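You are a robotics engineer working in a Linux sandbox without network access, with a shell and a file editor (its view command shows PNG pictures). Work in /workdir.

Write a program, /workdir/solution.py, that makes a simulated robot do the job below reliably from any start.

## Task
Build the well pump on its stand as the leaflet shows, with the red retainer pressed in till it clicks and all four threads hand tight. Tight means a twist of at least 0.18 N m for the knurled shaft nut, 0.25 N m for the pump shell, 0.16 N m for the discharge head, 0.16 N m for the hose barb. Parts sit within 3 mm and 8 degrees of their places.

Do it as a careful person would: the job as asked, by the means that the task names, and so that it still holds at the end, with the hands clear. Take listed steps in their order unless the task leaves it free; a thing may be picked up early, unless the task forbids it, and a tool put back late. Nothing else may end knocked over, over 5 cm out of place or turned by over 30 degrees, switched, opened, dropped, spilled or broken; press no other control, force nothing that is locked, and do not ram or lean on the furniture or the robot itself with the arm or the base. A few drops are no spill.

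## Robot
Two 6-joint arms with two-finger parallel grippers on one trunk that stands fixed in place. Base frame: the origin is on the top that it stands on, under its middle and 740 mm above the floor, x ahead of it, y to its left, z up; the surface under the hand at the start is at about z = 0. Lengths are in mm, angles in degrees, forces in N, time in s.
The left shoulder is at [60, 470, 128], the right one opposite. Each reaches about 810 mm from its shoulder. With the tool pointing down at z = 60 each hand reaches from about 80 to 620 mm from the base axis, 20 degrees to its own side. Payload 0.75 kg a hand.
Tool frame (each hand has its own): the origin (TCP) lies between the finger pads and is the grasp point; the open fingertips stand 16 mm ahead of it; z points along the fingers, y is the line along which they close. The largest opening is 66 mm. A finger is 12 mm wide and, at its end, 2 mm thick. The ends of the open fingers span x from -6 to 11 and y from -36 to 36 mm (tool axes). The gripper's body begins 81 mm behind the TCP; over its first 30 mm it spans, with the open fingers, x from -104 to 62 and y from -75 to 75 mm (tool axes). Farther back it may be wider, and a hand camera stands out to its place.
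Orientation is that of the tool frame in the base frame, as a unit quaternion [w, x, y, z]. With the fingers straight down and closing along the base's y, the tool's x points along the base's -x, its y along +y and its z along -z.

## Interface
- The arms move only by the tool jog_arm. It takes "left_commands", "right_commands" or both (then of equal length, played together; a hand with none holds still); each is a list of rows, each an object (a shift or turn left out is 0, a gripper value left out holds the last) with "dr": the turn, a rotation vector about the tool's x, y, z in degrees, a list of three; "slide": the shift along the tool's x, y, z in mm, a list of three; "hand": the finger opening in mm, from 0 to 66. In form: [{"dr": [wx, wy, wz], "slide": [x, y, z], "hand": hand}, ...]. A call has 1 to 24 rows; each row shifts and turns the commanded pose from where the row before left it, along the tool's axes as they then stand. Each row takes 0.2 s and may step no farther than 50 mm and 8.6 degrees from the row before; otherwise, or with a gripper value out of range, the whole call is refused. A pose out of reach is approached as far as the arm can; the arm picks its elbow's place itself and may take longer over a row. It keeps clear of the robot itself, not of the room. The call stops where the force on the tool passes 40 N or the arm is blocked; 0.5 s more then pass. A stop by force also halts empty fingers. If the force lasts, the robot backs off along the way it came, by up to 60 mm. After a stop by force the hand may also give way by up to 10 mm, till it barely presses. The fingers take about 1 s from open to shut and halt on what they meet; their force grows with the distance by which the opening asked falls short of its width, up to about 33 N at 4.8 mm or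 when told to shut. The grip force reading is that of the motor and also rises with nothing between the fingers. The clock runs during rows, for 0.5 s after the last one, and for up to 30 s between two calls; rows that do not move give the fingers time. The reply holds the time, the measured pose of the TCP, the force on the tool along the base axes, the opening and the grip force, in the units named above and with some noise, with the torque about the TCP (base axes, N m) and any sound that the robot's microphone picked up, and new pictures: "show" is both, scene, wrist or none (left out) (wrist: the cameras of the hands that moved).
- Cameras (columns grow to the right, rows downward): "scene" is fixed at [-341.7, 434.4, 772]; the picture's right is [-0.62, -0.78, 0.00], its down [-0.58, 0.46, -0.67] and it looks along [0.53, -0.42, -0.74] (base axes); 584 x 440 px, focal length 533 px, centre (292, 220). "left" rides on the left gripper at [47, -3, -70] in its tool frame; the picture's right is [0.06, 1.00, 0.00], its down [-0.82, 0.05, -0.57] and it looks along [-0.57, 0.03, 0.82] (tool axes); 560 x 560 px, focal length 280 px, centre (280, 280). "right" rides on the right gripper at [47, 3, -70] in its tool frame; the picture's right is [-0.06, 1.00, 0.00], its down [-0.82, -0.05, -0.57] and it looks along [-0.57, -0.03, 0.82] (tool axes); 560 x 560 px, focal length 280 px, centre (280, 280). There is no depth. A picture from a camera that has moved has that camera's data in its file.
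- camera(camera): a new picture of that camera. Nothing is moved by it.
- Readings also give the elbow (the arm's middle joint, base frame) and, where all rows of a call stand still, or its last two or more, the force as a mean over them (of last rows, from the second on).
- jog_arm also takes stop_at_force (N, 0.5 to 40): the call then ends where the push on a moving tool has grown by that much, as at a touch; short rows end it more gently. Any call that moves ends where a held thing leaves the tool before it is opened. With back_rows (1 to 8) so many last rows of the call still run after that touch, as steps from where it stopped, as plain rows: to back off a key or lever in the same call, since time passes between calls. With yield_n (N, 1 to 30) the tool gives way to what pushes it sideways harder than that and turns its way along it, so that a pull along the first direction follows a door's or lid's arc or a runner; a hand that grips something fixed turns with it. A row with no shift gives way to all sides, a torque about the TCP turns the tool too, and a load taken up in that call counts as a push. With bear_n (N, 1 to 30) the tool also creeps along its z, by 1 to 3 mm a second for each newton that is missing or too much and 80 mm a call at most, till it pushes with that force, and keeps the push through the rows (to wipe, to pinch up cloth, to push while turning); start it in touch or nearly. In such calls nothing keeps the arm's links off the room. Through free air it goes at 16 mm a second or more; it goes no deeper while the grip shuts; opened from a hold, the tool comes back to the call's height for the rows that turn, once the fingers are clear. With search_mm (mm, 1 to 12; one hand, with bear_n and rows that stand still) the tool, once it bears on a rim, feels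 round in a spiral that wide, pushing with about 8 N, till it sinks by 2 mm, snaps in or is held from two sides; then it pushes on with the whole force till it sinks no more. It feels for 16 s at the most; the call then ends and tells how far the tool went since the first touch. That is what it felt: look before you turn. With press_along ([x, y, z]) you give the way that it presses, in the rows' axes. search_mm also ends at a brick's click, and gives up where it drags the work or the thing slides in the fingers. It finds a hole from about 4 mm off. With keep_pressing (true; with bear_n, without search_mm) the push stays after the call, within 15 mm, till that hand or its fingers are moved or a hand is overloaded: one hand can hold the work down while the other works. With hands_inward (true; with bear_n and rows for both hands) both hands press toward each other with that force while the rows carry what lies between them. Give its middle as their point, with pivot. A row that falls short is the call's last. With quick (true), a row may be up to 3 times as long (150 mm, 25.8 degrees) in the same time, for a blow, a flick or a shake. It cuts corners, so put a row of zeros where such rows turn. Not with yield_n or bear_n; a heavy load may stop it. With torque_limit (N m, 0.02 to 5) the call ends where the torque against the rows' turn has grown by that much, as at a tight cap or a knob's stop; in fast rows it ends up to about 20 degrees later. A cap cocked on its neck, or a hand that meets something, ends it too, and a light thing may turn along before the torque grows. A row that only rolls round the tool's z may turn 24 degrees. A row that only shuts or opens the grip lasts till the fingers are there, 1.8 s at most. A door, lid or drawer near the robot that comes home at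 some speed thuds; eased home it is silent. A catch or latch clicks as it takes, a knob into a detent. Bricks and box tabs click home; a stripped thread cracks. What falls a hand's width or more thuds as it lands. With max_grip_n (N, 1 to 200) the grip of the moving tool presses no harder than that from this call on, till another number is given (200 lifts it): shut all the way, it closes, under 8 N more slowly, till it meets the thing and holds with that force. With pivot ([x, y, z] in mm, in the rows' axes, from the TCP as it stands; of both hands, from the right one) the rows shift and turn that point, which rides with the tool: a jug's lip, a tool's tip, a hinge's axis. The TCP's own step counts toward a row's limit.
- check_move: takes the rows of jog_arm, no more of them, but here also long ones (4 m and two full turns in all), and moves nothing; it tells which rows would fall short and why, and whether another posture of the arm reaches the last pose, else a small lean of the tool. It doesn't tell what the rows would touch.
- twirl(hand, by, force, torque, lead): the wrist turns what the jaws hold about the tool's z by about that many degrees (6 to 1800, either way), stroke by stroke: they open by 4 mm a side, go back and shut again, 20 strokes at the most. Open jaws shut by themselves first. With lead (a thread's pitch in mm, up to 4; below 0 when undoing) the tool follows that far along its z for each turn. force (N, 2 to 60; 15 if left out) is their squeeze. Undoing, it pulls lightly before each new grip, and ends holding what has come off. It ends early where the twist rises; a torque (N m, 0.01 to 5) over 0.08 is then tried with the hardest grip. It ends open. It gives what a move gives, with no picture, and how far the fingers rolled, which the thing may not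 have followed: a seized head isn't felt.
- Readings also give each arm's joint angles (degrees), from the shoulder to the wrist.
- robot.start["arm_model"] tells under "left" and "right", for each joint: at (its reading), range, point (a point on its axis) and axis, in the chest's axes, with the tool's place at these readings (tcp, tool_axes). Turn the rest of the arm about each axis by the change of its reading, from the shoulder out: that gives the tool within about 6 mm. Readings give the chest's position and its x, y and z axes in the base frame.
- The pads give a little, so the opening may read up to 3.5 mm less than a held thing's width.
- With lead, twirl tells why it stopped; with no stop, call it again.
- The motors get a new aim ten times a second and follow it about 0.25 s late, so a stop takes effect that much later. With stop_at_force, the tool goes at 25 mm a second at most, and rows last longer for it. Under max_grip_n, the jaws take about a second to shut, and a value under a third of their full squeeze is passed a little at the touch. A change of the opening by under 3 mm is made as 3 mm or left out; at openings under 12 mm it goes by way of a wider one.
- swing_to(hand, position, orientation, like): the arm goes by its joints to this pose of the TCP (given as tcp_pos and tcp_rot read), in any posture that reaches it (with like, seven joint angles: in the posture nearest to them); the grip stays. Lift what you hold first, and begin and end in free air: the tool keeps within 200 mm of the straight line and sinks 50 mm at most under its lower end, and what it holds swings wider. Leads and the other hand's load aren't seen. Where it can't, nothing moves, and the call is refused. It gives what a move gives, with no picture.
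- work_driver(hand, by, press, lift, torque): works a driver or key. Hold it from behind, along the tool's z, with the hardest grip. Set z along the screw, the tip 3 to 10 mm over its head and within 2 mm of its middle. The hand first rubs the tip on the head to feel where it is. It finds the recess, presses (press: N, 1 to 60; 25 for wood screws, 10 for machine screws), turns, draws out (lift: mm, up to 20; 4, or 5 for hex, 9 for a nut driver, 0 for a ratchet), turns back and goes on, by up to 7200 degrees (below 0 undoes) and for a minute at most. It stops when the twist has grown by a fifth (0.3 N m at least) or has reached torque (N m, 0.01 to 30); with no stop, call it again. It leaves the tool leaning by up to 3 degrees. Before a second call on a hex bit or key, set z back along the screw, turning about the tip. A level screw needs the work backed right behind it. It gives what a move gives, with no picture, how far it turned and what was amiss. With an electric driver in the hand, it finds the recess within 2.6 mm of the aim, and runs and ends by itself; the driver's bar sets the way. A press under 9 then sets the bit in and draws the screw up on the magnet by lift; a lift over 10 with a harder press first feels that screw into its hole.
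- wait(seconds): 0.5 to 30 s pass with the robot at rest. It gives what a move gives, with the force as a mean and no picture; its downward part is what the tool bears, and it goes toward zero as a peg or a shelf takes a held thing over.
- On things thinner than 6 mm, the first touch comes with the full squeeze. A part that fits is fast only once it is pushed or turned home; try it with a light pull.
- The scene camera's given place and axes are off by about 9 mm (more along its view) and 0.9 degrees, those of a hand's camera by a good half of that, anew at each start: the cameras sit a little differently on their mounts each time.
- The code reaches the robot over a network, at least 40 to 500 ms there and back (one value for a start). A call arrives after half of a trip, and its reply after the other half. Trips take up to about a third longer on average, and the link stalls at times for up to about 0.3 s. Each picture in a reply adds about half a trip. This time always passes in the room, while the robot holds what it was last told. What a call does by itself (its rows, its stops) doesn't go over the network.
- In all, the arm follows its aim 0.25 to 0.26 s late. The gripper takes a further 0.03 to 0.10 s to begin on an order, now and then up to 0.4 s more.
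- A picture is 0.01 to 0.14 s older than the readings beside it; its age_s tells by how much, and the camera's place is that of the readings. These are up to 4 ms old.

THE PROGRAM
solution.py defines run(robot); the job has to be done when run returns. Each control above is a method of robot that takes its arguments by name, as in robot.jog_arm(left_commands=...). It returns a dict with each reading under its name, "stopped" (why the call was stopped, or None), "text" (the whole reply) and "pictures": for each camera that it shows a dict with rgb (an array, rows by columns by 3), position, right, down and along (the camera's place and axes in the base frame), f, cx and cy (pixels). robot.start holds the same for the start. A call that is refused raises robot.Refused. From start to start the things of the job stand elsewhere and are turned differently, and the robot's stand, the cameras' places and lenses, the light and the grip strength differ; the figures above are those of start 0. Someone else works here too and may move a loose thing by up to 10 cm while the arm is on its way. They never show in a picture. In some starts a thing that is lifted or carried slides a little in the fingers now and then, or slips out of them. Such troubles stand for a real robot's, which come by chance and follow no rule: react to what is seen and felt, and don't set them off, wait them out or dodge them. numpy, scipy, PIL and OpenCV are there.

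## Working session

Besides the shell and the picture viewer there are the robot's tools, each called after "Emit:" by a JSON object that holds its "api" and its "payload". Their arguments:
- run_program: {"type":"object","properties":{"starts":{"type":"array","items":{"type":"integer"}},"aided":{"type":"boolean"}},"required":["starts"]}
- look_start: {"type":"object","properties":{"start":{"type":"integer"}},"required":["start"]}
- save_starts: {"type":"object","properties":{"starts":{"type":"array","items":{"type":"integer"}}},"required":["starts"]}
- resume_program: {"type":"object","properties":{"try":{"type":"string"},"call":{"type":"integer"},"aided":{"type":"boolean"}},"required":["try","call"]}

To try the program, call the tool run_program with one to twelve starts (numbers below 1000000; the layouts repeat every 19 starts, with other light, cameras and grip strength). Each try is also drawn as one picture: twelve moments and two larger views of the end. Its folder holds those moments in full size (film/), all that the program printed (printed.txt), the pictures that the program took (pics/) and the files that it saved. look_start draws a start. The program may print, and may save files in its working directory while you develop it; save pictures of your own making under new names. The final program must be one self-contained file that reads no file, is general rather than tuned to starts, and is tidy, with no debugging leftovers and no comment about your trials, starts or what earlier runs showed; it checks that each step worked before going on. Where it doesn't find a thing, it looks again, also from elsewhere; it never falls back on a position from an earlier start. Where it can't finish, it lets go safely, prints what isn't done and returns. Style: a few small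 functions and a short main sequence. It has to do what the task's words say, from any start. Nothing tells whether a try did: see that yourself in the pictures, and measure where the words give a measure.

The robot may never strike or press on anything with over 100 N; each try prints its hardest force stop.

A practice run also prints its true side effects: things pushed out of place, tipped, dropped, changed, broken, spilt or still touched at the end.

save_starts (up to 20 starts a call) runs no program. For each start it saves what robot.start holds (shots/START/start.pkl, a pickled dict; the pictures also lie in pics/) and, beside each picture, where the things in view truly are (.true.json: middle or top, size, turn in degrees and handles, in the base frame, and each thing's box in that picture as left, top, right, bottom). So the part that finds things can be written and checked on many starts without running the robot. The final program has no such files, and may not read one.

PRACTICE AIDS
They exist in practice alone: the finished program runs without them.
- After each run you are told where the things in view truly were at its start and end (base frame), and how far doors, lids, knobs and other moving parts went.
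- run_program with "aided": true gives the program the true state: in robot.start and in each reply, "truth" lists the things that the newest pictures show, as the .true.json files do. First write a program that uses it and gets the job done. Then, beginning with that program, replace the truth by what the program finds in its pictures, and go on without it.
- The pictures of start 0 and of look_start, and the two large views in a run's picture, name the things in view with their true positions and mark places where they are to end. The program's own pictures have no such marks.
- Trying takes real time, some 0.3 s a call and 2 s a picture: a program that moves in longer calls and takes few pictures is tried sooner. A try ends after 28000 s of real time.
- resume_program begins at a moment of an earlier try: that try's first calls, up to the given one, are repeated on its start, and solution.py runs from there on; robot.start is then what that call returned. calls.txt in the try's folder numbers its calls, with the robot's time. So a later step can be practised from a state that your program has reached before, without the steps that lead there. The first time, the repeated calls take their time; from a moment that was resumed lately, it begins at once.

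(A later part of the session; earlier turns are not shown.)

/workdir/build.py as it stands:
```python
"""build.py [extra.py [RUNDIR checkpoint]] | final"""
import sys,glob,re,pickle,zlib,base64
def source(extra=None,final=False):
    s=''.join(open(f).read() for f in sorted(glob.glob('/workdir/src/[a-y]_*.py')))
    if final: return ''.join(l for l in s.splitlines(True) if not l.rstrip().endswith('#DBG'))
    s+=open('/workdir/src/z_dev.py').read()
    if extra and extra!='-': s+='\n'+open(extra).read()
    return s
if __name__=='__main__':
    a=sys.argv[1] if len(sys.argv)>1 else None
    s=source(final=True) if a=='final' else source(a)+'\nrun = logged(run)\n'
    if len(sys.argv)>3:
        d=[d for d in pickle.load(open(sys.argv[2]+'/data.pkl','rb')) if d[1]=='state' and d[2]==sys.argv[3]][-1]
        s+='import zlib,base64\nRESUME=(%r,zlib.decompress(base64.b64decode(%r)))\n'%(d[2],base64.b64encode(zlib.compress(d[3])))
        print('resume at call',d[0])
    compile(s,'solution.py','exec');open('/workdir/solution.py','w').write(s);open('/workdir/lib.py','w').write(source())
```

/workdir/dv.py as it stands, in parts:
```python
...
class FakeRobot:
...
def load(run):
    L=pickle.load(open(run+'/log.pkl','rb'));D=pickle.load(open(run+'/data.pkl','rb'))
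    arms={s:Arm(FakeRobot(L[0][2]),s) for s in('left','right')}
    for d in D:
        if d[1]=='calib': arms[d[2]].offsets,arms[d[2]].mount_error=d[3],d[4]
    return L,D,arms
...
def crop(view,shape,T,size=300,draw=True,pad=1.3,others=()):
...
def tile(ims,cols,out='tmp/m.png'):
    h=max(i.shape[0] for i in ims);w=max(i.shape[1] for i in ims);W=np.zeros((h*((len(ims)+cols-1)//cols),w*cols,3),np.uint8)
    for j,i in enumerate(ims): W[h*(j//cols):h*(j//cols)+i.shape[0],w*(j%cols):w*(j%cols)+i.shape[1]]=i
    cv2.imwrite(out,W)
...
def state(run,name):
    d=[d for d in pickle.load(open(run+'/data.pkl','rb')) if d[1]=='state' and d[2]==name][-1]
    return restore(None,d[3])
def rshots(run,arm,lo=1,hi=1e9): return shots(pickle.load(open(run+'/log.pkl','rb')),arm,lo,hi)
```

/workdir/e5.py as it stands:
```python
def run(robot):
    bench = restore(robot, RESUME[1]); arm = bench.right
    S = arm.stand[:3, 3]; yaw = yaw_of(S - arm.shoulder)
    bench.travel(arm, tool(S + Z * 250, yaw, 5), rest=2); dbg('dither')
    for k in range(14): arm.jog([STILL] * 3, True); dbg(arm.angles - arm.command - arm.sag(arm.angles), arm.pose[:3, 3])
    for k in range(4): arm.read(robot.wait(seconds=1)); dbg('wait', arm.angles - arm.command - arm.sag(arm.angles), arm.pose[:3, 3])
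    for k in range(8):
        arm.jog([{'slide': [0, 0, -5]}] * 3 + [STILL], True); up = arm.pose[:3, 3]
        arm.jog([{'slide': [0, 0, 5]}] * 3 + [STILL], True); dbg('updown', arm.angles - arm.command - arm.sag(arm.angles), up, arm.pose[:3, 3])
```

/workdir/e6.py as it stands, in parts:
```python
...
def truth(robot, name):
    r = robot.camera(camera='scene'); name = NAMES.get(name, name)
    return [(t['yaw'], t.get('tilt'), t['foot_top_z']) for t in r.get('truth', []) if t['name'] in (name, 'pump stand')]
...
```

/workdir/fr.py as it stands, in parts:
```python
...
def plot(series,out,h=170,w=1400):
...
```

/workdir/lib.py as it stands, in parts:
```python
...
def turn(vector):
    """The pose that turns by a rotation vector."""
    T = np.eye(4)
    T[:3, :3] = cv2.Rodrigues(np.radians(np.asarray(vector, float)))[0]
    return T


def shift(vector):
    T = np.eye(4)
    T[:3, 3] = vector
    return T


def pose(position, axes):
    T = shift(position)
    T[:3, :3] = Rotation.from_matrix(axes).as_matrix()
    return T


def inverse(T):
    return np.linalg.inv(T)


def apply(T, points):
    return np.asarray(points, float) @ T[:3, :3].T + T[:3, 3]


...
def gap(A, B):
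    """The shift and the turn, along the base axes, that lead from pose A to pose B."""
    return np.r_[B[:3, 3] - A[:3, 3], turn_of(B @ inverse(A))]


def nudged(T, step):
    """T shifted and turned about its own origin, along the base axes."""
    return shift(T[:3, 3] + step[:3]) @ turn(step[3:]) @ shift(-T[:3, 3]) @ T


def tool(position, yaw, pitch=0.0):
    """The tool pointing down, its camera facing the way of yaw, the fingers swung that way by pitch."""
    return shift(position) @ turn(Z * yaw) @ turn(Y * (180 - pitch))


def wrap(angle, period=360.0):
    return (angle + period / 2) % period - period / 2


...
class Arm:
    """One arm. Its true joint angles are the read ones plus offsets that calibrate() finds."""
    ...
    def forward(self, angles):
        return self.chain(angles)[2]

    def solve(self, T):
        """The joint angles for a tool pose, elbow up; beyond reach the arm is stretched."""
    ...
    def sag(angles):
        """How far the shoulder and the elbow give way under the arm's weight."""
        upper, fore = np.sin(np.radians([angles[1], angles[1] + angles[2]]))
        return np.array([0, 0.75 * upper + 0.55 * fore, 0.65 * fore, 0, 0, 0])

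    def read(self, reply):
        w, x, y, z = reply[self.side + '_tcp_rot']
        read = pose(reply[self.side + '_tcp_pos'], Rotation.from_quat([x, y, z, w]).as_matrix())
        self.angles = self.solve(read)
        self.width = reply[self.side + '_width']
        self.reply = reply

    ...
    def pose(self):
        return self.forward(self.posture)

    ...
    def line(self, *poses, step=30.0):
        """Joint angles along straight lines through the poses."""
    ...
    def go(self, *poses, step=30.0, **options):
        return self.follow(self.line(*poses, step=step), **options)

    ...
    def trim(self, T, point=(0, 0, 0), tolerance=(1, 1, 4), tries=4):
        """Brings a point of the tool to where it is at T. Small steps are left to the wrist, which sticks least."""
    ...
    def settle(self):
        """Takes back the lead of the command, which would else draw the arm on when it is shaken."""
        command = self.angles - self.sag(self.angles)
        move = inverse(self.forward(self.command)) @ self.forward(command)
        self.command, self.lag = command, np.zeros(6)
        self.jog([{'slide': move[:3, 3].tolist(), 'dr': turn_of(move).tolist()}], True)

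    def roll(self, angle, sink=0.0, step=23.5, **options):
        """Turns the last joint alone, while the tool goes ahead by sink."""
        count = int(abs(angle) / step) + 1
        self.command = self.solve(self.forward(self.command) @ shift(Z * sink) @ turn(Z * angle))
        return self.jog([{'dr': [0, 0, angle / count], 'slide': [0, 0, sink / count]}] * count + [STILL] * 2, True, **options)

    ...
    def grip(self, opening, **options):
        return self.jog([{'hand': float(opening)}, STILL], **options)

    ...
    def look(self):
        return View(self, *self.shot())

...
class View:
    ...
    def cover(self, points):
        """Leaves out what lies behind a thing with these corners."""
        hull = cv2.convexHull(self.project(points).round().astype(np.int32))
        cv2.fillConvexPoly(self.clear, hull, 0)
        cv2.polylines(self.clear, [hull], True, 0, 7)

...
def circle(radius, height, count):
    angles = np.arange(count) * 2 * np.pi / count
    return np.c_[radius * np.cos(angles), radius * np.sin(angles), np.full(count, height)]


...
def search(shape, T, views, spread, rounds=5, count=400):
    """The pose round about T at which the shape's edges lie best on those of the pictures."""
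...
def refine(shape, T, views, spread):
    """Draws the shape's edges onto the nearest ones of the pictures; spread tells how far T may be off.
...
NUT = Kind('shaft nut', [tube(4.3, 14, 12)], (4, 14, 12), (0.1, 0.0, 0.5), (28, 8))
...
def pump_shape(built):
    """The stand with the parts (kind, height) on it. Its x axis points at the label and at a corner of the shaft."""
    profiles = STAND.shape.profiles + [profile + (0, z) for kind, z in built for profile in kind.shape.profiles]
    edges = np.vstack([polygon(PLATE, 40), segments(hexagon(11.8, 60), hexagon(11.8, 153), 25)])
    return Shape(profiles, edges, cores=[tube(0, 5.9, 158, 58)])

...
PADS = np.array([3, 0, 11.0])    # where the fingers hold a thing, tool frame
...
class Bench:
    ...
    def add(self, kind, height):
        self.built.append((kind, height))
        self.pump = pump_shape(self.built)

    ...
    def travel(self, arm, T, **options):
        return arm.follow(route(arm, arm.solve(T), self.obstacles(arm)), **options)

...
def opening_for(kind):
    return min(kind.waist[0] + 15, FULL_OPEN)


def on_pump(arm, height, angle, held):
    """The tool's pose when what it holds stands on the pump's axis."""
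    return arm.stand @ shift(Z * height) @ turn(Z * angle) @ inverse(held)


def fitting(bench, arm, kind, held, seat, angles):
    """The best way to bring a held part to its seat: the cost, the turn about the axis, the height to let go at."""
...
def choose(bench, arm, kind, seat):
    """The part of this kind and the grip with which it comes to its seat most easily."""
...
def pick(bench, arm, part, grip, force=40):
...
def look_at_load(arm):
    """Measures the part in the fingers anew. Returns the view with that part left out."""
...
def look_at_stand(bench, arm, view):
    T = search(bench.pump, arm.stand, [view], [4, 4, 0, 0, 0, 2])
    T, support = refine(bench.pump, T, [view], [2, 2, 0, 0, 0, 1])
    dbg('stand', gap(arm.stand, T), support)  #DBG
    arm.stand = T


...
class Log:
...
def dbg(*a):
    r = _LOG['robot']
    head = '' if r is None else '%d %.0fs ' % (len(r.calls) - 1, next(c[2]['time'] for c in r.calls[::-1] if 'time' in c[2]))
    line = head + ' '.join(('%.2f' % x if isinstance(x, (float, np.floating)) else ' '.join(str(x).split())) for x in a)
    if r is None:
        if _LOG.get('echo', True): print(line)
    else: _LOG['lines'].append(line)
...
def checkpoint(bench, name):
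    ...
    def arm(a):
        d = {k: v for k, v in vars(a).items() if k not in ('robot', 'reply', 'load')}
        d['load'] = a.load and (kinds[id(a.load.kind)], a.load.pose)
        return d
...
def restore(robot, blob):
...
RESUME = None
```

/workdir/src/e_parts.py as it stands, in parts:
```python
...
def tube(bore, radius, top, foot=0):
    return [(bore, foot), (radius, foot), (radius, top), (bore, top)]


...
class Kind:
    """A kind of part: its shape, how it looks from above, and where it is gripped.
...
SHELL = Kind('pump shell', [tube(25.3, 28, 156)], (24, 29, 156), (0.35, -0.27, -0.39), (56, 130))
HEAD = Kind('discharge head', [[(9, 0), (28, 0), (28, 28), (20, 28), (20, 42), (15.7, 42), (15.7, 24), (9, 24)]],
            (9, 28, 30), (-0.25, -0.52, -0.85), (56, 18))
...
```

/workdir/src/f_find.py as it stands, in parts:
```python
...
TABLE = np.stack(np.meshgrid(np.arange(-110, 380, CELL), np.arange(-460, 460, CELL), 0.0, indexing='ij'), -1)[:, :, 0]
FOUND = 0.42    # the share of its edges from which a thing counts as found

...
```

View /workdir/start0/pics/000_scene.png

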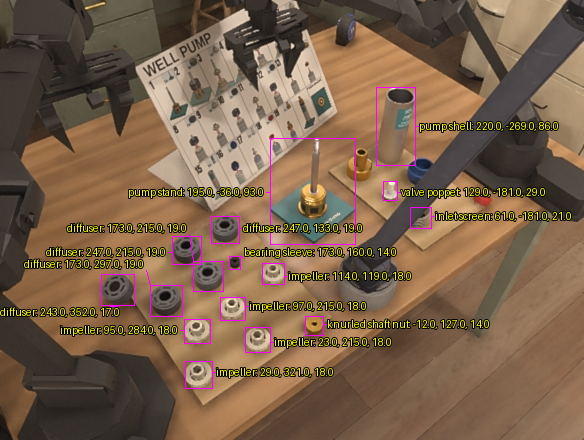

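```bash
cd /workdir && cp -r src bak/src_028 && python - <<'E'
import re
s=open('src/e_parts.py').read()
a=s.index("HEAD = Kind(");b=s.index("PLATE = ")
s=s[:a]+'''HEAD = Kind('discharge head', [[(9, 0), (25, 0), (25, 8), (28.2, 8), (28.2, 28), (26, 30), (20, 30), (20, 41.5), (15.8, 41.5),
                                (15.8, 22), (9, 22)]], (9, 28, 30), (-0.25, -0.52, -0.85), (56, 20))
POPPET = Kind('valve poppet', [[(0, 0), (6.8, 0), (6.8, 9.3), (14, 9.3), (14, 13.2), (5.7, 13.2), (5.7, 41.5), (0, 41.5)]],
              (0, 14, 13), (0.3, -0.23, -0.33), (12, 35))
RETAINER = Kind('retainer', [[(6.2, 0), (15.3, 0), (15.3, 6), (17.8, 6), (17.8, 14), (6.2, 14)]],
                (6, 18, 14), (0.0, 0.85, -0.3), (36, 11))
BARB = Kind('hose barb', [[(20, 0), (25.3, 0), (25.3, 24), (23.4, 26), (12, 26), (12, 58), (8.7, 58), (8.7, 22), (20, 22)]],
            (9, 25, 26), (-0.2, 0.16, 0.58), (50, 14))
STAND = Kind('stand', [[(0, 10), (28.5, 10), (28.5, 18), (24.5, 18), (24.5, 57), (21.7, 57), (21.7, 60), (0, 60)],
                       tube(0, 4, 186, 158)], (30, 62, 10), (-0.17, -0.8, -0.44), None)
'''+s[b:]
open('src/e_parts.py','w').write(s)
E
cat e6.py > e5.py; cat >> e5.py <<'E'
def run(robot):
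    bench = restore(robot, RESUME[1]); arm = bench.right; kind = HEAD; entry = 200
    kind.slide = 0; kind.symmetry = 10
    pick(bench, arm, *choose(bench, arm, kind, 195))
    cost, angle, height = fitting(bench, arm, kind, arm.load.pose, 195, range(0, 360, 10))
    at = lambda z, d=(0, 0): shift([*d, 0]) @ on_pump(arm, z, angle, arm.load.pose)
    def tell(t):
        P = arm.pose @ arm.load.pose
        dbg(t, P[:3, 3] - apply(arm.stand, Z * P[2, 3]) * (1, 1, 0), P[:2, 2] * 57.3, arm.reply.get(arm.side + '_mean force'), arm.reply['stopped'] or '', arm.reply.get('sound'), truth(arm.robot, kind.name)[1:]); return P[2, 3]
    bench.travel(arm, at(bench.top + 14), rest=2, look=True)
    look_at_stand(bench, arm, look_at_load(arm)); P = arm.load.pose[:3, 3]; dbg('posture', arm.posture, arm.stand[:3, 3], arm.stand[:2, 2] * 57.3)
    checkpoint(bench, 'over')
    for d in [(0, 0), (1.5, 0), (-1.5, 0), (0, 1.5), (0, -1.5), (3, 0), (-3, 0), (0, 3), (0, -3)]:
        dbg('-----', d)
        arm.go(at(entry + 10, d), step=6); arm.go(at(entry + 4, d), step=3); arm.trim(at(entry + 4, d), P, (0.6, 0.6, 4), 5); tell('over')
        here = arm.pose; z = (here @ arm.load.pose)[2, 3]
        arm.go(shift(Z * (entry - 7 - z)) @ here, step=2.5, touching=True, rest=3); tell('low')
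        arm.go(shift(Z * 6) @ here, step=5, rest=2, look=True); look_at_stand(bench, arm, look_at_load(arm))
E
sed -i 's/^FOUND = 0.42/FOUND = 0.36/' src/f_find.py
OMP_NUM_THREADS=1 python build.py e5.py runs/026_start0 head
```

```text
resume at call 4
```

Emit:
{"api": "resume_program", "payload": {"try": "026_start0", "call": 416, "aided": true}}

```text
start 0: the program ran to its end; ended at 881 s after 91 calls; force stops 0; side effects: wp head is still touched; picture: runs/029_start0/film.png
truly, at the start (base frame, mm): pump stand middle [195.0, -36.0, 93.0], turned -82.0 degrees; impeller middle [95.0, 284.0, 18.0], turned 66.0 degrees; diffuser middle [243.0, 352.0, 17.0], turned 162.0 degrees; impeller middle [97.0, 215.0, 18.0], turned -90.0 degrees; diffuser middle [247.0, 215.0, 19.0], turned -90.0 degrees; impeller middle [114.0, 119.0, 18.0], turned 12.0 degrees; diffuser middle [247.0, 133.0, 19.0], turned -90.0 degrees; impeller middle [29.0, 321.0, 18.0], turned -173.0 degrees; diffuser middle [173.0, 297.0, 19.0], turned -90.0 degrees; impeller middle [23.0, 215.0, 18.0], turned -90.0 degrees; diffuser middle [173.0, 215.0, 19.0], turned -90.0 degrees; inlet screen middle [61.0, -181.0, 21.0], turned -61.0 degrees; bearing sleeve middle [173.0, 160.0, 14.0], turned 19.0 degrees; valve poppet middle [129.0, -181.0, 29.0], turned -89.0 degrees; knurled shaft nut middle [-12.0, 127.0, 14.0], turned 169.0 degrees; pump shell middle [220.0, -269.0, 86.0], turned -89.0 degrees
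truly, at the end (base frame, mm): pump stand middle [196.0, -36.0, 93.0], turned -86.0 degrees; inlet screen middle [196.0, -36.0, 31.0], turned -17.0 degrees; valve poppet middle [129.0, -181.0, 29.0], turned -89.0 degrees; knurled shaft nut middle [196.0, -36.0, 178.0], turned 103.0 degrees; pump shell middle [196.0, -36.0, 122.0], turned -95.0 degrees; discharge head middle [196.0, -43.0, 236.0], turned -90.0 degrees; valve retainer middle [12.0, -324.0, 12.0], turned -44.0 degrees; hose barb middle [219.0, -179.0, 37.0], turned -89.0 degrees; stage board middle [135.0, 215.0, 4.0], turned -90.0 degrees; well pump leaflet middle [453.0, -58.0, 133.0], turned -76.0 degrees; casing board middle [129.0, -226.0, 7.0], turned -89.0 degrees
```

```bash
cd /workdir && grep -v trim runs/029_start0/dbg.txt | cut -c1-200
```

```text
0 781s choose discharge head [ 127.12 -271.77 7.47] 3.09 70 0
0 781s route 2
1 785s look discharge head [ 0.35 0.1 -0.34 -0.05 0.12 0. ] 0.63
2 787s look discharge head [-0.01 0.21 -0.29 0.11 -0.05 0. ] 0.61
3 788s gripped 54.20 [ 1.17 -0.26 1.04 0.6 -0.01 -0.3 ]
4 790s route 15
5 794s load [-0.01 0.63 -0. -0.06 0.05 -0. ] 0.57 54.20
5 794s stand [-0.13 -0.17 0. 0. 0. 0.03] 0.77
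5 794s posture [ 72.68 33.23 46.57 0.25 101.47 -1.55] [195.06 -38.67 -1.62] [0.2 0.35]
5 794s ===== over
5 794s ----- (0, 0)
11 800s over [ 0.37 -0.39 202.62] [-0.44 0.54] None  None [(-86.0, 1, [204.0, 248.0])]
13 802s low [ 0.75 0.93 194.1 ] [-0.53 0.47] [1.44, 5.14, 0.96]  None [(-87.0, 0, [196.0, 238.0])]
14 803s load [-0.08 -0.27 0.58 -0.47 -1.02 -0. ] 0.60 53.90
14 803s stand [ 0.32 0.27 0. -0. 0. 0. ] 0.79
14 803s ----- (1.5, 0)
22 811s over [ 2.13 -0.52 203.38] [-0.05 0.47] None  None [(-87.0, 1, [206.0, 248.0])]
24 813s low [ 1.89 -0.48 196.11] [-0.1 -0.02] [0.55, 6.44, 5.07]  None [(-87.0, 0, [198.0, 241.0])]
25 815s load [ 0.1 0.43 -0.32 -0.34 0.09 -0.01] 0.59 53.90
25 815s stand [-0.2 -0.19 0. 0. 0. 0.02] 0.78
25 815s ----- (-1.5, 0)
29 818s over [ -1.11 -0.27 202.3 ] [0.29 0.46] None  None [(-88.0, 1, [204.0, 247.0])]
31 820s low [ -0.41 0.39 194.98] [-0.04 0.5 ] [2.25, 5.1, 1.63]  None [(-90.0, 1, [197.0, 240.0])]
32 822s load [-0.43 0.08 0.27 0.24 0.09 0.01] 0.60 53.40
32 822s stand [-0.36 0.2 0. 0. -0. -0.13] 0.79
32 822s ----- (0, 1.5)
40 830s over [ 0.2 2.08 199.75] [0.27 0.18] None  None [(-90.0, 0, [202.0, 245.0])]
42 831s low [ -0.19 2.07 195.85] [0.28 0.18] [1.75, 4.68, 2.17]  None [(-90.0, 0, [198.0, 240.0])]
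43 833s load [ 0.05 -0. 0.05 -0.01 0.07 -0. ] 0.59 53.40
43 833s stand [-0. -0.05 0. -0. 0. -0.04] 0.78
43 833s ----- (0, -1.5)
51 840s over [ 0.43 -0.58 201.4 ] [ 0.52 -0.02] None  None [(-90.0, 0, [203.0, 246.0])]
53 842s low [ -0.15 -0.77 196.3 ] [ 0.68 -0.04] [1.76, 5.79, 0.98]  None [(-90.0, 0, [199.0, 241.0])]
54 844s load [-0.07 -0.1 -0.08 0.15 -0.14 0. ] 0.58 53.40
54 844s stand [ 0.07 -0.09 0. 0. 0. 0.05] 0.76
54 844s ----- (3, 0)
59 849s over [ 2.75 -0.03 199.3 ] [0.24 0.96] None  None [(-89.0, 1, [201.0, 244.0])]
61 850s low [ 2.67 1.25 196.6 ] [0.23 0.23] [0.45, 4.47, 2.97]  None [(-89.0, 0, [199.0, 241.0])]
62 852s load [ 0.27 0.17 0.17 -0.23 -0.04 -0.01] 0.57 53.40
62 852s stand [-0.07 -0.05 0. -0. 0. -0.01] 0.76
62 852s ----- (-3, 0)
70 859s over [ -3.02 0.76 203.2 ] [-0.01 0.67] None  None [(-90.0, 1, [205.0, 248.0])]
72 861s low [ -3.15 -0.56 197.53] [-0.16 0.11] [1.83, 3.58, 9.45]  None [(-90.0, 1, [200.0, 243.0])]
73 863s load [-0.28 0.21 -0.22 -0.05 0.05 -0. ] 0.59 53.40
73 863s stand [-0.06 0.25 0. 0. -0. 0.04] 0.81
73 863s ----- (0, 3)
81 870s over [ 1.81 1.82 203.56] [-0.21 0.48] None  None [(-90.0, 1, [205.0, 249.0])]
83 873s low [ 2.43 1.99 196.73] [-0.24 0.32] [0.69, 3.71, 3.0]  None [(-90.0, 1, [199.0, 242.0])]
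84 874s load [ 0.42 -0.57 0.13 0.43 0.03 0.02] 0.60 53.40
84 874s stand [ 0.37 -0.41 0. -0. 0. -0.07] 0.75
84 874s ----- (0, -3)
88 878s over [ 0.4 -3.27 203.19] [0.36 0.51] None  None [(-90.0, 1, [205.0, 248.0])]
90 880s low [ -0.16 -3.74 197.81] [ 0.29 -0.13] [1.4, 4.84, 3.47]  None [(-90.0, 0, [200.0, 242.0])]
91 881s load [-0.53 0.26 0.14 -0.27 -0.04 -0.01] 0.58 53.40
91 881s stand [-0.08 0.17 0. 0. -0. 0.05] 0.78
```

```bash
cd /workdir && cat > e6.py <<'E'
NAMES = {'shaft nut': 'knurled shaft nut', 'retainer': 'valve retainer'}
def truth(robot, name):
    r = robot.camera(camera='scene'); name = NAMES.get(name, name)
    return [(t['centre'][:2], t['yaw'], t.get('tilt'), t['foot_top_z']) for t in r.get('truth', []) if t['name'] in (name, 'pump stand')]
def grip_on(kind, yaw, pitch):
    return tool(Z * kind.waist[1], yaw, pitch) @ shift(-PADS * (0 if kind in (HEAD, BARB, NUT) else 1, 1, 1))
def teller(arm, kind):
    def tell(t):
        P = inverse(arm.stand) @ arm.pose @ arm.load.pose
        dbg(t, P[:3, 3], P[:2, 2] * 57.3, arm.angles[5], arm.width, arm.reply.get(arm.side + '_mean force'), arm.reply[arm.side + '_ft_torque'][2], arm.reply['stopped'] or '', arm.reply.get('sound') or '', truth(arm.robot, kind.name)); return P[2, 3]
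    return tell
def threaded(bench, arm, kind, entry, lead):
    global PITCHES
    PITCHES = (0,); kind.slide = 0; kind.symmetry = 10
    pick(bench, arm, *choose(bench, arm, kind, entry - 5))
    angle = min(range(0, 360, 5), key=lambda a: abs(arm.solve(on_pump(arm, entry, a, arm.load.pose))[5]))
    at = lambda z: on_pump(arm, z, angle, arm.load.pose)
    tell = teller(arm, kind)
    bench.travel(arm, at(bench.top + 12), rest=2, look=True)
    look_at_stand(bench, arm, look_at_load(arm)); P = arm.load.pose[:3, 3]; dbg('posture', arm.posture, P)
    arm.go(at(entry + 4), step=3); arm.trim(at(entry + 4), P, (0.8, 0.8, 4), 5); z = tell('over')
    checkpoint(bench, kind.name + ' over')
    arm.go(shift(Z * (entry - 9 - z)) @ arm.pose, step=2.5, touching=True, rest=3); tell('low')
    for k in range(4):
        arm.roll(40, 0.5, torque_limit=0.15); tell('roll')
    arm.look()
    checkpoint(bench, kind.name + ' on')
    for k in range(6):
        arm.grip(opening_for(kind)); arm.settle()
        arm.roll(-160 - arm.angles[5]); arm.grip(0, max_grip_n=15)
        ok = arm.roll(320, lead * 320 / 360, torque_limit=0.12); tell('stroke')
        if not ok: break
    checkpoint(bench, kind.name + ' snug')
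    arm.settle(); arm.grip(0, max_grip_n=200)
    for k in range(12):
        arm.roll(1.5); tell('step')
        if arm.reply[arm.side + '_ft_torque'][2] > 0.3: break
    arm.grip(opening_for(kind)); arm.load = None
    arm.go(arm.pose @ shift(-40 * Z), step=10, rest=2, look=True); dbg(truth(arm.robot, kind.name))
E
cat e6.py > e5.py; cat >> e5.py <<'E'
def run(robot):
    bench = restore(robot, RESUME[1]); arm = bench.right
    threaded(bench, arm, HEAD, 200, 2)
    bench.add(HEAD, 192); look_at_stand(bench, arm, arm.look())
    checkpoint(bench, 'poppet')
E
OMP_NUM_THREADS=1 python build.py e5.py runs/026_start0 head
```

```text
resume at call 4
```

Emit:
{"api": "resume_program", "payload": {"try": "026_start0", "call": 416, "aided": true}}

```text
start 0: the program ran to its end; ended at 861 s after 61 calls; force stops 0; side effects: none; picture: runs/030_start0/film.png
truly, at the start (base frame, mm): pump stand middle [195.0, -36.0, 93.0], turned -82.0 degrees; impeller middle [95.0, 284.0, 18.0], turned 66.0 degrees; diffuser middle [243.0, 352.0, 17.0], turned 162.0 degrees; impeller middle [97.0, 215.0, 18.0], turned -90.0 degrees; diffuser middle [247.0, 215.0, 19.0], turned -90.0 degrees; impeller middle [114.0, 119.0, 18.0], turned 12.0 degrees; diffuser middle [247.0, 133.0, 19.0], turned -90.0 degrees; impeller middle [29.0, 321.0, 18.0], turned -173.0 degrees; diffuser middle [173.0, 297.0, 19.0], turned -90.0 degrees; impeller middle [23.0, 215.0, 18.0], turned -90.0 degrees; diffuser middle [173.0, 215.0, 19.0], turned -90.0 degrees; inlet screen middle [61.0, -181.0, 21.0], turned -61.0 degrees; bearing sleeve middle [173.0, 160.0, 14.0], turned 19.0 degrees; valve poppet middle [129.0, -181.0, 29.0], turned -89.0 degrees; knurled shaft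 nut middle [-12.0, 127.0, 14.0], turned 169.0 degrees; pump shell middle [220.0, -269.0, 86.0], turned -89.0 degrees
truly, at the end (base frame, mm): pump stand middle [194.0, -35.0, 93.0], turned -89.0 degrees; inlet screen middle [194.0, -35.0, 31.0], turned -21.0 degrees; valve poppet middle [129.0, -181.0, 29.0], turned -89.0 degrees; knurled shaft nut middle [194.0, -35.0, 178.0], turned 100.0 degrees; pump shell middle [194.0, -35.0, 122.0], turned -98.0 degrees; discharge head middle [194.0, -35.0, 211.0], turned -89.0 degrees; valve retainer middle [12.0, -324.0, 12.0], turned -44.0 degrees; hose barb middle [219.0, -179.0, 37.0], turned -89.0 degrees; stage board middle [135.0, 215.0, 4.0], turned -90.0 degrees; well pump leaflet middle [453.0, -58.0, 133.0], turned -76.0 degrees; casing board middle [129.0, -226.0, 7.0], turned -89.0 degrees
```

```bash
cd /workdir && grep -v trim runs/030_start0/dbg.txt | cut -c1-220 | sed 's/\.0\b//g; s/, \[0, 186\]//'
```

```text
0 781s choose discharge head [ 127.12 -271.77 7.47] 3.09 70 0
0 781s route 2
1 784s look discharge head [ 0.29 -0.01 -0.34 -0.13 0.17 0. ] 0.62
2 786s look discharge head [ 0.04 0.29 -0.28 0.22 -0.12 0. ] 0.60
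3 788s gripped 53.90 [ 0.57 -0.42 1.34 0.56 0.06 -1.04]
4 789s route 11
5 794s load [-0.22 0.85 -0.13 -0.1 -0.3 -0.01] 0.57 53.90
5 794s stand [ 0.13 0.08 0. 0. 0. -0.01] 0.73
5 794s posture [ 72.09 32.98 47.55 -0.16 101.15 -1.9 ] [-0.27 0.94 29.53]
9 797s over [ 0.31 -0.53 204.87] [-0.23 0.47] -5.18 53.90 None 0.03   [([196, -36], -86, 0), ([196, -37], -86, 0, [205, 247])]
9 797s ===== discharge head over
11 799s low [ -0.31 -1.81 195.33] [0.02 0.92] -5.18 53.40 [1.45, 3.03, 1.67] 0.04   [([196, -36], -86, 0), ([196, -36], -88, 0, [196, 238])]
13 801s roll [ -2.11 -1.1 195.23] [0.7 0.76] 34.47 53.40 [2.01, 1.82, 1.79] 0.05   [([196, -36], -86, 0), ([196, -36], -128, 0, [196, 238])]
15 802s roll [ -3.13 -0.02 195.14] [1.08 0.08] 74.56 53.40 [1.92, -0.15, 2.79] 0.09   [([196, -36], -86, 0), ([196, -36], -168, 0, [196, 238])]
17 804s roll [ -2.74 1.65 194.75] [ 0.87 -0.64] 114.58 53.40 [0.84, -2.61, 3.14] 0.08   [([196, -36], -86, 0), ([196, -36], 152, 0, [196, 238])]
19 805s roll [ -1.5 2.41 194.86] [ 0.23 -1.21] 154.76 53.40 [-0.22, -3.3, 1.6] 0.08   [([196, -36], -86, 0), ([196, -35], 112, 0, [195, 238])]
20 805s ===== discharge head on
26 819s stroke [ -1.35 -0.8 195.7 ] [ 0.65 -0.37] 159.52 55.70 [0.18, -0.4, 0.11] 0.09   [([196, -36], -86, 0), ([196, -36], 152, 0, [194, 236])]
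32 832s stroke [ 0.4 -4.28 198.05] [0.85 0.27] 159.70 53.90 [-0.91, 0.11, -0.03] 0.08   [([194, -34], -88, 0), ([194, -34], -163, 0, [192, 234])]
37 844s CUT right ['stopped in row 14 (right hand): the torque grew by the amount asked; the commanded pose is now the measured one']
38 844s stroke [ 5.38 -8.68 201.41] [1.22 1.56] 121.54 53.40 None -0.26 stopped in row 14 (right hand): the torque grew by the amount asked; the commanded pose is now the measured one  [([194, -35], -89, 0, [0, 1
38 844s ===== discharge head snug
42 847s step [ 5.42 -7.34 202.12] [0.95 1.31] 121.42 52.20 [-0.39, 4.83, -6.52] 0.04   [([194, -35], -89, 0, [0, 187]), ([194, -36], -89, 0, [190, 233])]
44 848s step [ 5.57 -8.01 202.11] [0.93 1.44] 122.79 51.60 [0.79, 5.71, -6.28] 0.05   [([194, -35], -89, 0, [0, 187]), ([194, -36], -89, 0, [190, 233])]
46 849s step [ 5.91 -7.36 202.61] [0.9 1.32] 124.35 51.30 [-0.61, 1.45, -8.44] 0.12   [([194, -36], -89, 1, [0, 187]), ([194, -38], -89, 1, [191, 233])]
48 851s step [ 5.99 -8.58 202.6 ] [0.94 1.55] 125.52 50.80 [0.34, 4.45, -7.16] 0.10   [([194, -36], -89, 1, [0, 187]), ([194, -37], -89, 1, [190, 233])]
50 852s step [ 6.15 -8.54 202.9 ] [0.81 1.49] 127.20 50.20 [-0.2, 2.68, -7.66] 0.15   [([194, -36], -89, 1, [0, 188]), ([194, -38], -89, 1, [191, 233])]
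52 854s step [ 6.07 -8.48 203.11] [0.94 1.4 ] 128.63 49.90 [-0.41, 2.87, -6.93] 0.21   [([194, -37], -89, 1, [0, 188]), ([194, -39], -89, 1, [191, 234])]
54 855s step [ 6.15 -8.26 203.4 ] [0.96 1.38] 130.24 49.60 [-0.6, 1.42, -7.95] 0.25   [([194, -37], -89, 1, [0, 188]), ([194, -40], -89, 1, [191, 234])]
56 856s step [ 6.25 -8.9 203.4 ] [1.05 1.45] 131.59 49.30 [0.53, 4.77, -5.57] 0.29   [([194, -37], -89, 1, [0, 188]), ([194, -40], -89, 1, [191, 234])]
58 858s step [ 6.41 -8.86 203.6 ] [0.91 1.4 ] 132.90 49.00 [0.63, 5.11, -5.19] 0.37   [([194, -37], -89, 1, [0, 189]), ([194, -40], -89, 1, [191, 234])]
61 860s [([194, -35], -89, 0), ([194, -35], -89, 0, [190, 232])]
61 860s stand [-1.77 0.06 -0. 0. 0. -3.38] 0.58
61 860s ===== poppet
```

```bash
cd /workdir && cat > t5.py <<'E'
from dv import *
b=state('runs/030_start0','discharge head on');arm=b.right;S=rshots('runs/030_start0',arm);print(list(S))
print('mount',gap(np.eye(4),arm.mount_error),arm.offsets)
ims=[]
for k in S:
    v=S[k]()
    if k in (5,20):
        T=v.tool@arm.load.pose;T2,s=refine(HEAD.shape,search(HEAD.shape,T,[v],[2,2,2,3,3,0]),[v],[2,2,2,2,2,0]);print(k,'load',(inverse(v.tool)@T2)[:3,3],(inverse(v.tool)@T2)[:3,2]*57.3,s,'on stand',(inverse(arm.stand)@T2)[:3,3])
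        ims.append(crop(v,HEAD.shape,T2,450));v.cover(apply(T2,HEAD.shape.hull))
    if k>=5:
        P=b.pump if k<50 else pump_shape(b.built+[(HEAD,190)])
        T,s=refine(P,search(P,arm.stand,[v],[4,4,3,0,0,2]),[v],[2,2,2,0,0,1]);print(k,'stand',gap(arm.stand,T),s)
        ims.append(crop(v,P,T,450,pad=1.0))
tile(ims,3)
E
OMP_NUM_THREADS=1 python t5.py
```

```text
[1, 2, 5, 20, 60]
mount [ 0.91 -4.86 -2.34  0.44 -0.23  0.11] [-0.57  0.31  0.14 -0.13  1.08  2.63]
5 load [-0.27  0.97 29.52] [  0.82  -0.4  -57.29] 0.5745725105728591 on stand [ -3.96  -0.89 206.35]
5 stand [ 0.   -0.    0.23  0.    0.    0.  ] 0.7340423589149888
20 load [ 0.56 -0.9  29.48] [ -0.02  -0.62 -57.3 ] 0.5904143703438567 on stand [  0.36   1.61 194.91]
20 stand [-0.56 -1.18  1.04  0.   -0.   -0.02] 0.770812839353482
60 stand [-1.72 -0.13  1.02  0.    0.   -3.56] 0.5676062241215862
```

View /workdir/tmp/m.png

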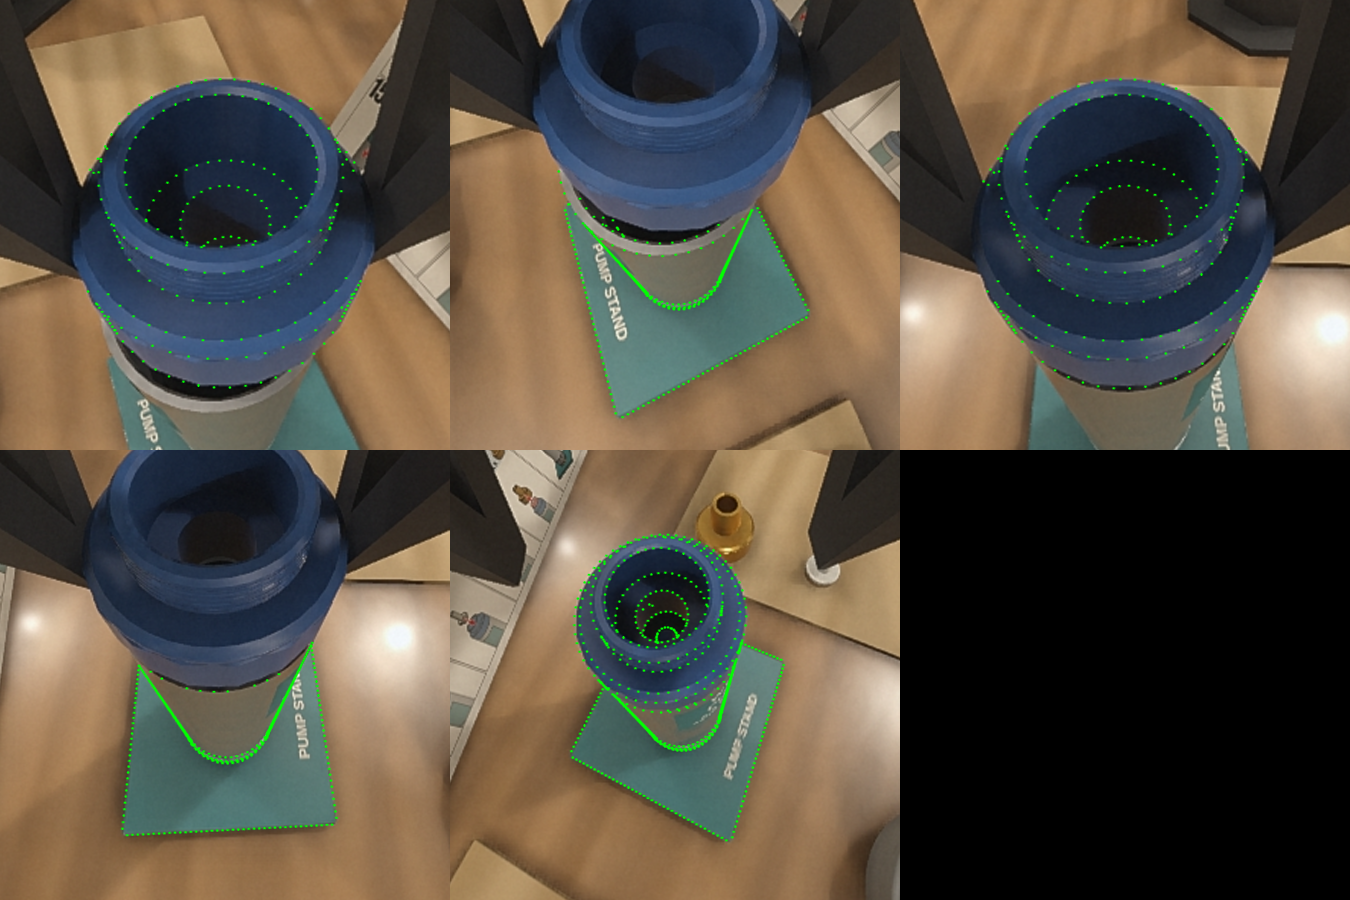

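```bash
cd /workdir && cat > jt4.py <<'E'
from dv import *
from scipy.optimize import least_squares
def jac(arm,a):
    T=arm.forward(a);return np.array([gap(T,arm.forward(a+d*1e-3))*1e3 for d in np.eye(6)])*np.r_[[1e-3*57.296]*3,[1]*3]
def segs(run,side):
    L=pickle.load(open(run+'/log.pkl','rb'));arm=Arm(FakeRobot(pickle.load(open('shots/0/start.pkl','rb'))),side)
    out=[[]];M=np.eye(4)
    for n,k,r in L[1:]:
        if n=='camera':continue
        if side+'_commands' not in k: continue
        if r['stopped'] or 'out of reach' in r['text'] or 'bear_n' in k or 'yield_n' in k: out.append([]);M=np.eye(4);continue
        for row in k[side+'_commands']: M=M@shift(row.get('slide',[0,0,0]))@turn(row.get('dr',[0,0,0]))
        arm.read(r);F=r.get(side+'_mean force') or r[side+'_contact_force']
        out[-1].append((M.copy(),arm.angles.copy(),jac(arm,arm.angles)@np.r_[F,r[side+'_ft_torque']],side+'_mean force' in r,jac(arm,arm.angles)@np.r_[r[side+'_contact_force'],r[side+'_ft_torque']]))
    return arm,[s for s in out if len(s)>5]
for run,side in [a.split(':') for a in sys.argv[1:]]:
    arm,S=segs('runs/'+run,side);S=S[:4]
    def res(p,w=2):
        o=[]
        for i,s in enumerate(S):
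            C0=nudged(arm.forward(s[0][1])@inverse(s[0][0]),p[9+6*i:15+6*i])
            for e in s:
                M,a=e[:2];u,f=np.sin(np.radians([a[1],a[1]+a[2]]))
                o.append(wrap(a-arm.solve(C0@M))-np.array([0,p[6]*u+p[7]*f,p[8]*f,0,0,0])-e[w]*p[:6])
        return np.array(o)
    p0=np.r_[1/np.array([.75,4.3,3.5,.17,.65,.2]),.75,.55,.65,np.zeros(6*len(S))]
    r=least_squares(lambda p:np.r_[res(p).ravel(),(p-p0)[:9]*.02],p0,loss='soft_l1',f_scale=.1)
    print(run,side,[len(s) for s in S],'K',1/r.x[:6],'sag',r.x[6:9],'\n  rms',res(r.x).std(0),'inst',res(r.x,4).std(0),'lead rms',(np.array([e[2] for s in S for e in s])*r.x[:6]).std(0))
E
OMP_NUM_THREADS=1 python jt4.py 029_start0:right 018_start0:right 018_start0:left 018_start2:right 018_start3:right 020_start0:left 030_start0:right; python - <<'E'
import pickle
L=pickle.load(open('/workdir/runs/030_start0/log.pkl','rb'));print(L[10][1]);print(L[10][2]['text'])
E
```

```text
029_start0 right [73] K [  1.75  13.05   2.68   3.37 -41.3    0.2 ] sag [1.16 3.07 0.46] 
  rms [0.24 0.57 0.36 0.18 0.27 0.24] inst [0.24 0.57 0.38 0.18 0.27 0.24] lead rms [0.14 0.06 0.43 0.03 0.02 0.2 ]
018_start0 right [11] K [10.66 -0.79  1.93 -0.92 -4.2   0.17] sag [-1.74  0.19  0.79] 
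  rms [0.2  0.38 0.16 0.21 0.19 0.24] inst [0.21 0.5  0.17 0.25 0.19 0.24] lead rms [0.01 0.23 0.48 0.1  0.12 0.29]
018_start0 left [11] K [ 0.9  -0.78  2.   -0.65 -2.24  0.18] sag [-0.56  0.18  0.36] 
  rms [0.27 0.32 0.15 0.17 0.13 0.22] inst [0.37 0.25 0.22 0.28 0.15 0.22] lead rms [0.11 0.26 0.44 0.14 0.19 0.17]
018_start2 right [11] K [ 0.9  -0.6   1.91 -1.18 -3.29  0.17] sag [-2.98  0.66 -0.21] 
  rms [0.41 0.32 0.2  0.27 0.25 0.37] inst [0.41 0.4  0.24 0.29 0.25 0.37] lead rms [0.12 0.23 0.46 0.09 0.14 0.26]
018_start3 right [11] K [  0.35  -0.67   2.02  -0.77 -10.47   0.1 ] sag [-0.55  0.76 -0.11] 
  rms [0.31 0.37 0.16 0.24 0.18 0.27] inst [0.52 0.52 0.13 0.3  0.18 0.27] lead rms [0.23 0.32 0.45 0.11 0.04 0.32]
020_start0 left [11, 11, 19, 13] K [ 1.67  2.79  3.02 19.13  5.88  0.2 ] sag [0.03 1.42 0.95] 
  rms [0.19 0.44 0.29 0.2  0.27 0.26] inst [0.19 0.44 0.29 0.2  0.28 0.26] lead rms [0.15 0.27 0.31 0.01 0.08 0.18]
030_start0 right [27, 13] K [ 2.44 52.51  5.47  1.56  8.07  0.4 ] sag [0.82 2.83 0.77] 
  rms [0.1  0.28 0.29 0.11 0.22 0.22] inst [0.14 0.28 0.3  0.12 0.22 0.22] lead rms [0.16 0.03 0.2  0.11 0.06 0.3 ]
{'right_commands': [{'slide': [0.03, 0.0, 2.108], 'dr': [0.0022, -0.0275, 0.0005]}, {'slide': [0.013, -0.001, 2.307], 'dr': [-0.0, -0.0006, 0.0005]}, {'slide': [0.014, -0.001, 2.307], 'dr': [-0.0, -0.0006, 0.0005]}, {'slide': [0.014, -0.001, 2.307], 'dr': [-0.0, -0.0005, 0.0005]}, {'slide': [0.014, -0.001, 2.307], 'dr': [-0.0, -0.0005, 0.0005]}, {'slide': [0.014, -0.001, 2.308], 'dr': [-0.0, -0.0005, 0.0005]}, {'slide': [0, 0, 0]}, {'slide': [0, 0, 0]}, {'slide': [0, 0, 0]}], 'show': 'none'}
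time: 799.2
left_tcp_pos: [194.2, 261.0, 253.3]
left_tcp_rot: [-0.007, 0.235, 0.972, -0.012]
left_contact_force: [-0.9, -0.1, 0.4]
left_mean force: [0.14, -0.14, 0.0]
left_ft_torque: [0.0, -0.02, 0.0]
left_width: 42.9
left_grip_force: 0.0
left_joint angles: [56.0, -21.0, 0.0, 106.5, 1.6, 94.2, 28.9]
left_elbow: [31.0, 513.1, 429.0]
right_tcp_pos: [193.4, -30.8, 226.4]
right_tcp_rot: [0.008, -0.631, 0.776, 0.007]
right_contact_force: [1.1, 3.5, 3.0]
right_mean force: [1.45, 3.03, 1.67]
right_ft_torque: [0.02, 0.12, 0.04]
right_width: 53.4
right_grip_force: 31.3
right_joint angles: [73.0, 19.7, 0.0, 63.4, 0.1, 95.7, -5.2]
right_elbow: [106.0, -320.0, 390.0]
right joints allow a turn about the tool's z of: [180.0, -170.0]
chest position: [-0.1, -0.3, 128.0]
chest axes: [[1.0, 0.0, 0.0], [0.0, 1.0, 0.0], [0.0, 0.0, 1.0]]
```

```bash
cd /workdir && cat > jt5.py <<'E'
import sys;A=sys.argv[1:];sys.argv=sys.argv[:1]
from jt4 import *
import matplotlib;matplotlib.use('Agg');import matplotlib.pyplot as plt
arm,S=segs('runs/'+A[0],A[1]);s=max(S,key=len)
K=np.array([.75,4.6,3.96,.17,.65,.17])
def err(p):
    C0=nudged(arm.forward(s[0][1])@inverse(s[0][0]),p)
    return np.array([wrap(e[1]-arm.solve(C0@e[0]))-arm.sag(e[1]) for e in s])
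tau=np.array([e[2] for e in s])/K
p=least_squares(lambda p:(err(p)-tau).ravel(),np.zeros(6)).x;E=err(p)
f,ax=plt.subplots(7,1,figsize=(13,11))
for j in range(6): ax[j].plot(E[:,j],'b.-');ax[j].plot(tau[:,j],'r.-');ax[j].grid()
ax[6].plot([arm.forward(e[1])[2,3] for e in s],'k.-')
plt.tight_layout();plt.savefig('tmp/m.png',dpi=85)
E
OMP_NUM_THREADS=1 python jt5.py 029_start0 right
```

```text
Traceback (most recent call last):
  File "/workdir/jt5.py", line 3, in <module>
    import matplotlib;matplotlib.use('Agg');import matplotlib.pyplot as plt
    ^^^^^^^^^^^^^^^^^
ModuleNotFoundError: No module named 'matplotlib'
```

View /workdir/tmp/m.png

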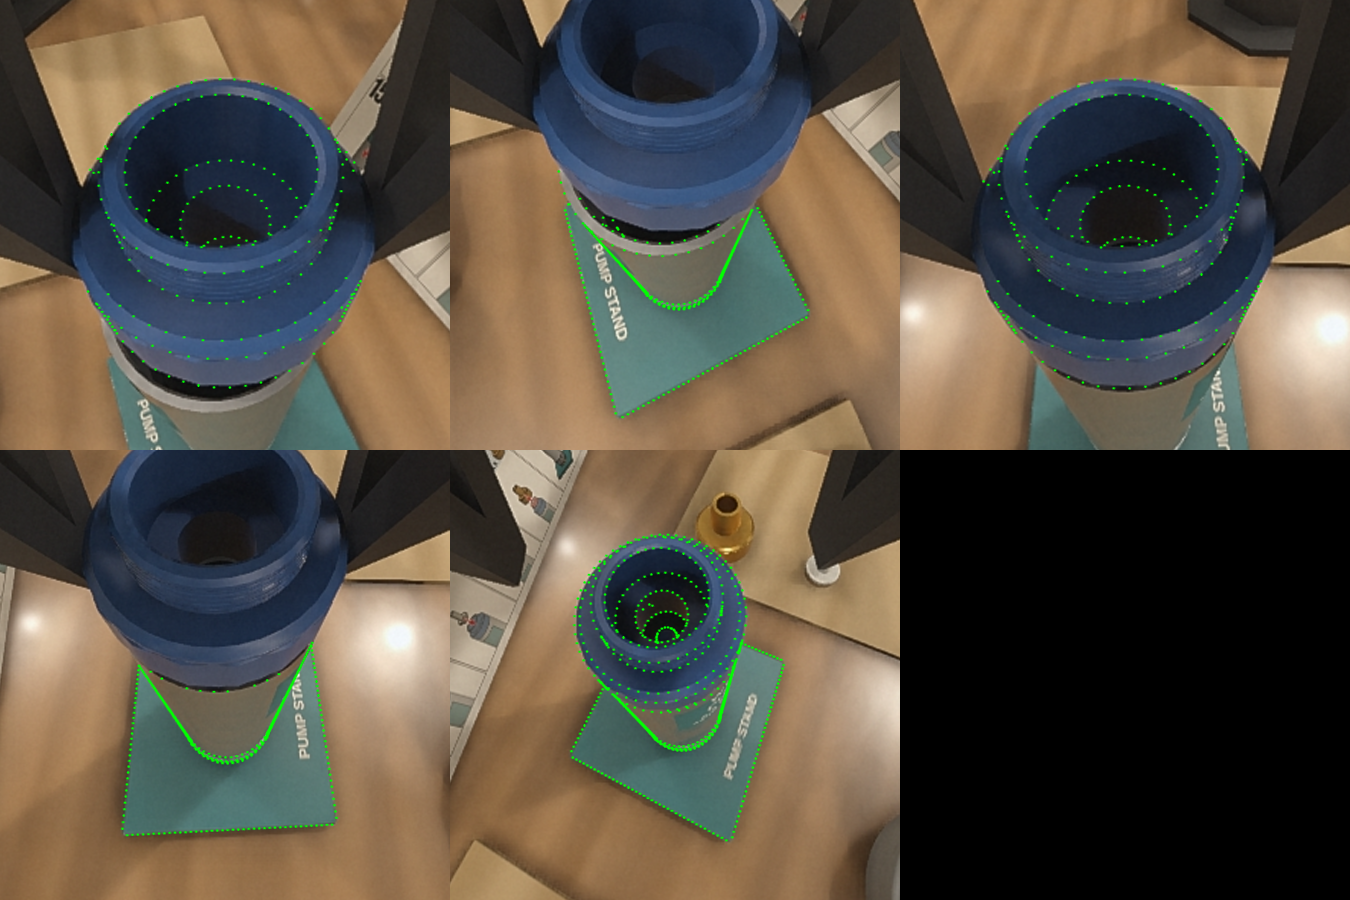

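```bash
cd /workdir && cat >> dv.py <<'E'
def plot(panels,w=1100,h=130,out='tmp/m.png'):
    ims=[]
    for curves in panels:
        im=np.full((h,w,3),255,np.uint8);lo=min(np.min(c) for c in curves);hi=max(np.max(c) for c in curves)+1e-6
        y=lambda v:(h-8-(np.asarray(v)-lo)/(hi-lo)*(h-16))
        if lo<0<hi: cv2.line(im,(0,int(y(0))),(w,int(y(0))),(200,200,200))
        for c,col in zip(curves,((255,0,0),(0,0,255),(0,150,0),(0,0,0))):
            P=np.c_[np.linspace(45,w-5,len(c)),y(c)].astype(np.int32);cv2.polylines(im,[P],False,col,1,cv2.LINE_AA)
            for p in P: cv2.circle(im,tuple(p),2,col,-1)
        cv2.putText(im,'%.2f'%hi,(0,12),0,.4,0);cv2.putText(im,'%.2f'%lo,(0,h-4),0,.4,0);im[-1]=0;ims.append(im)
    cv2.imwrite(out,np.vstack(ims))
E
sed -i '/matplotlib/d; /^f,ax/,$d' jt5.py; echo "plot([[E[:,j],tau[:,j]] for j in range(6)]+[[[arm.forward(e[1])[2,3] for e in s]]],h=110)" >> jt5.py; OMP_NUM_THREADS=1 python jt5.py 029_start0 right
```

```text
(no output)
```

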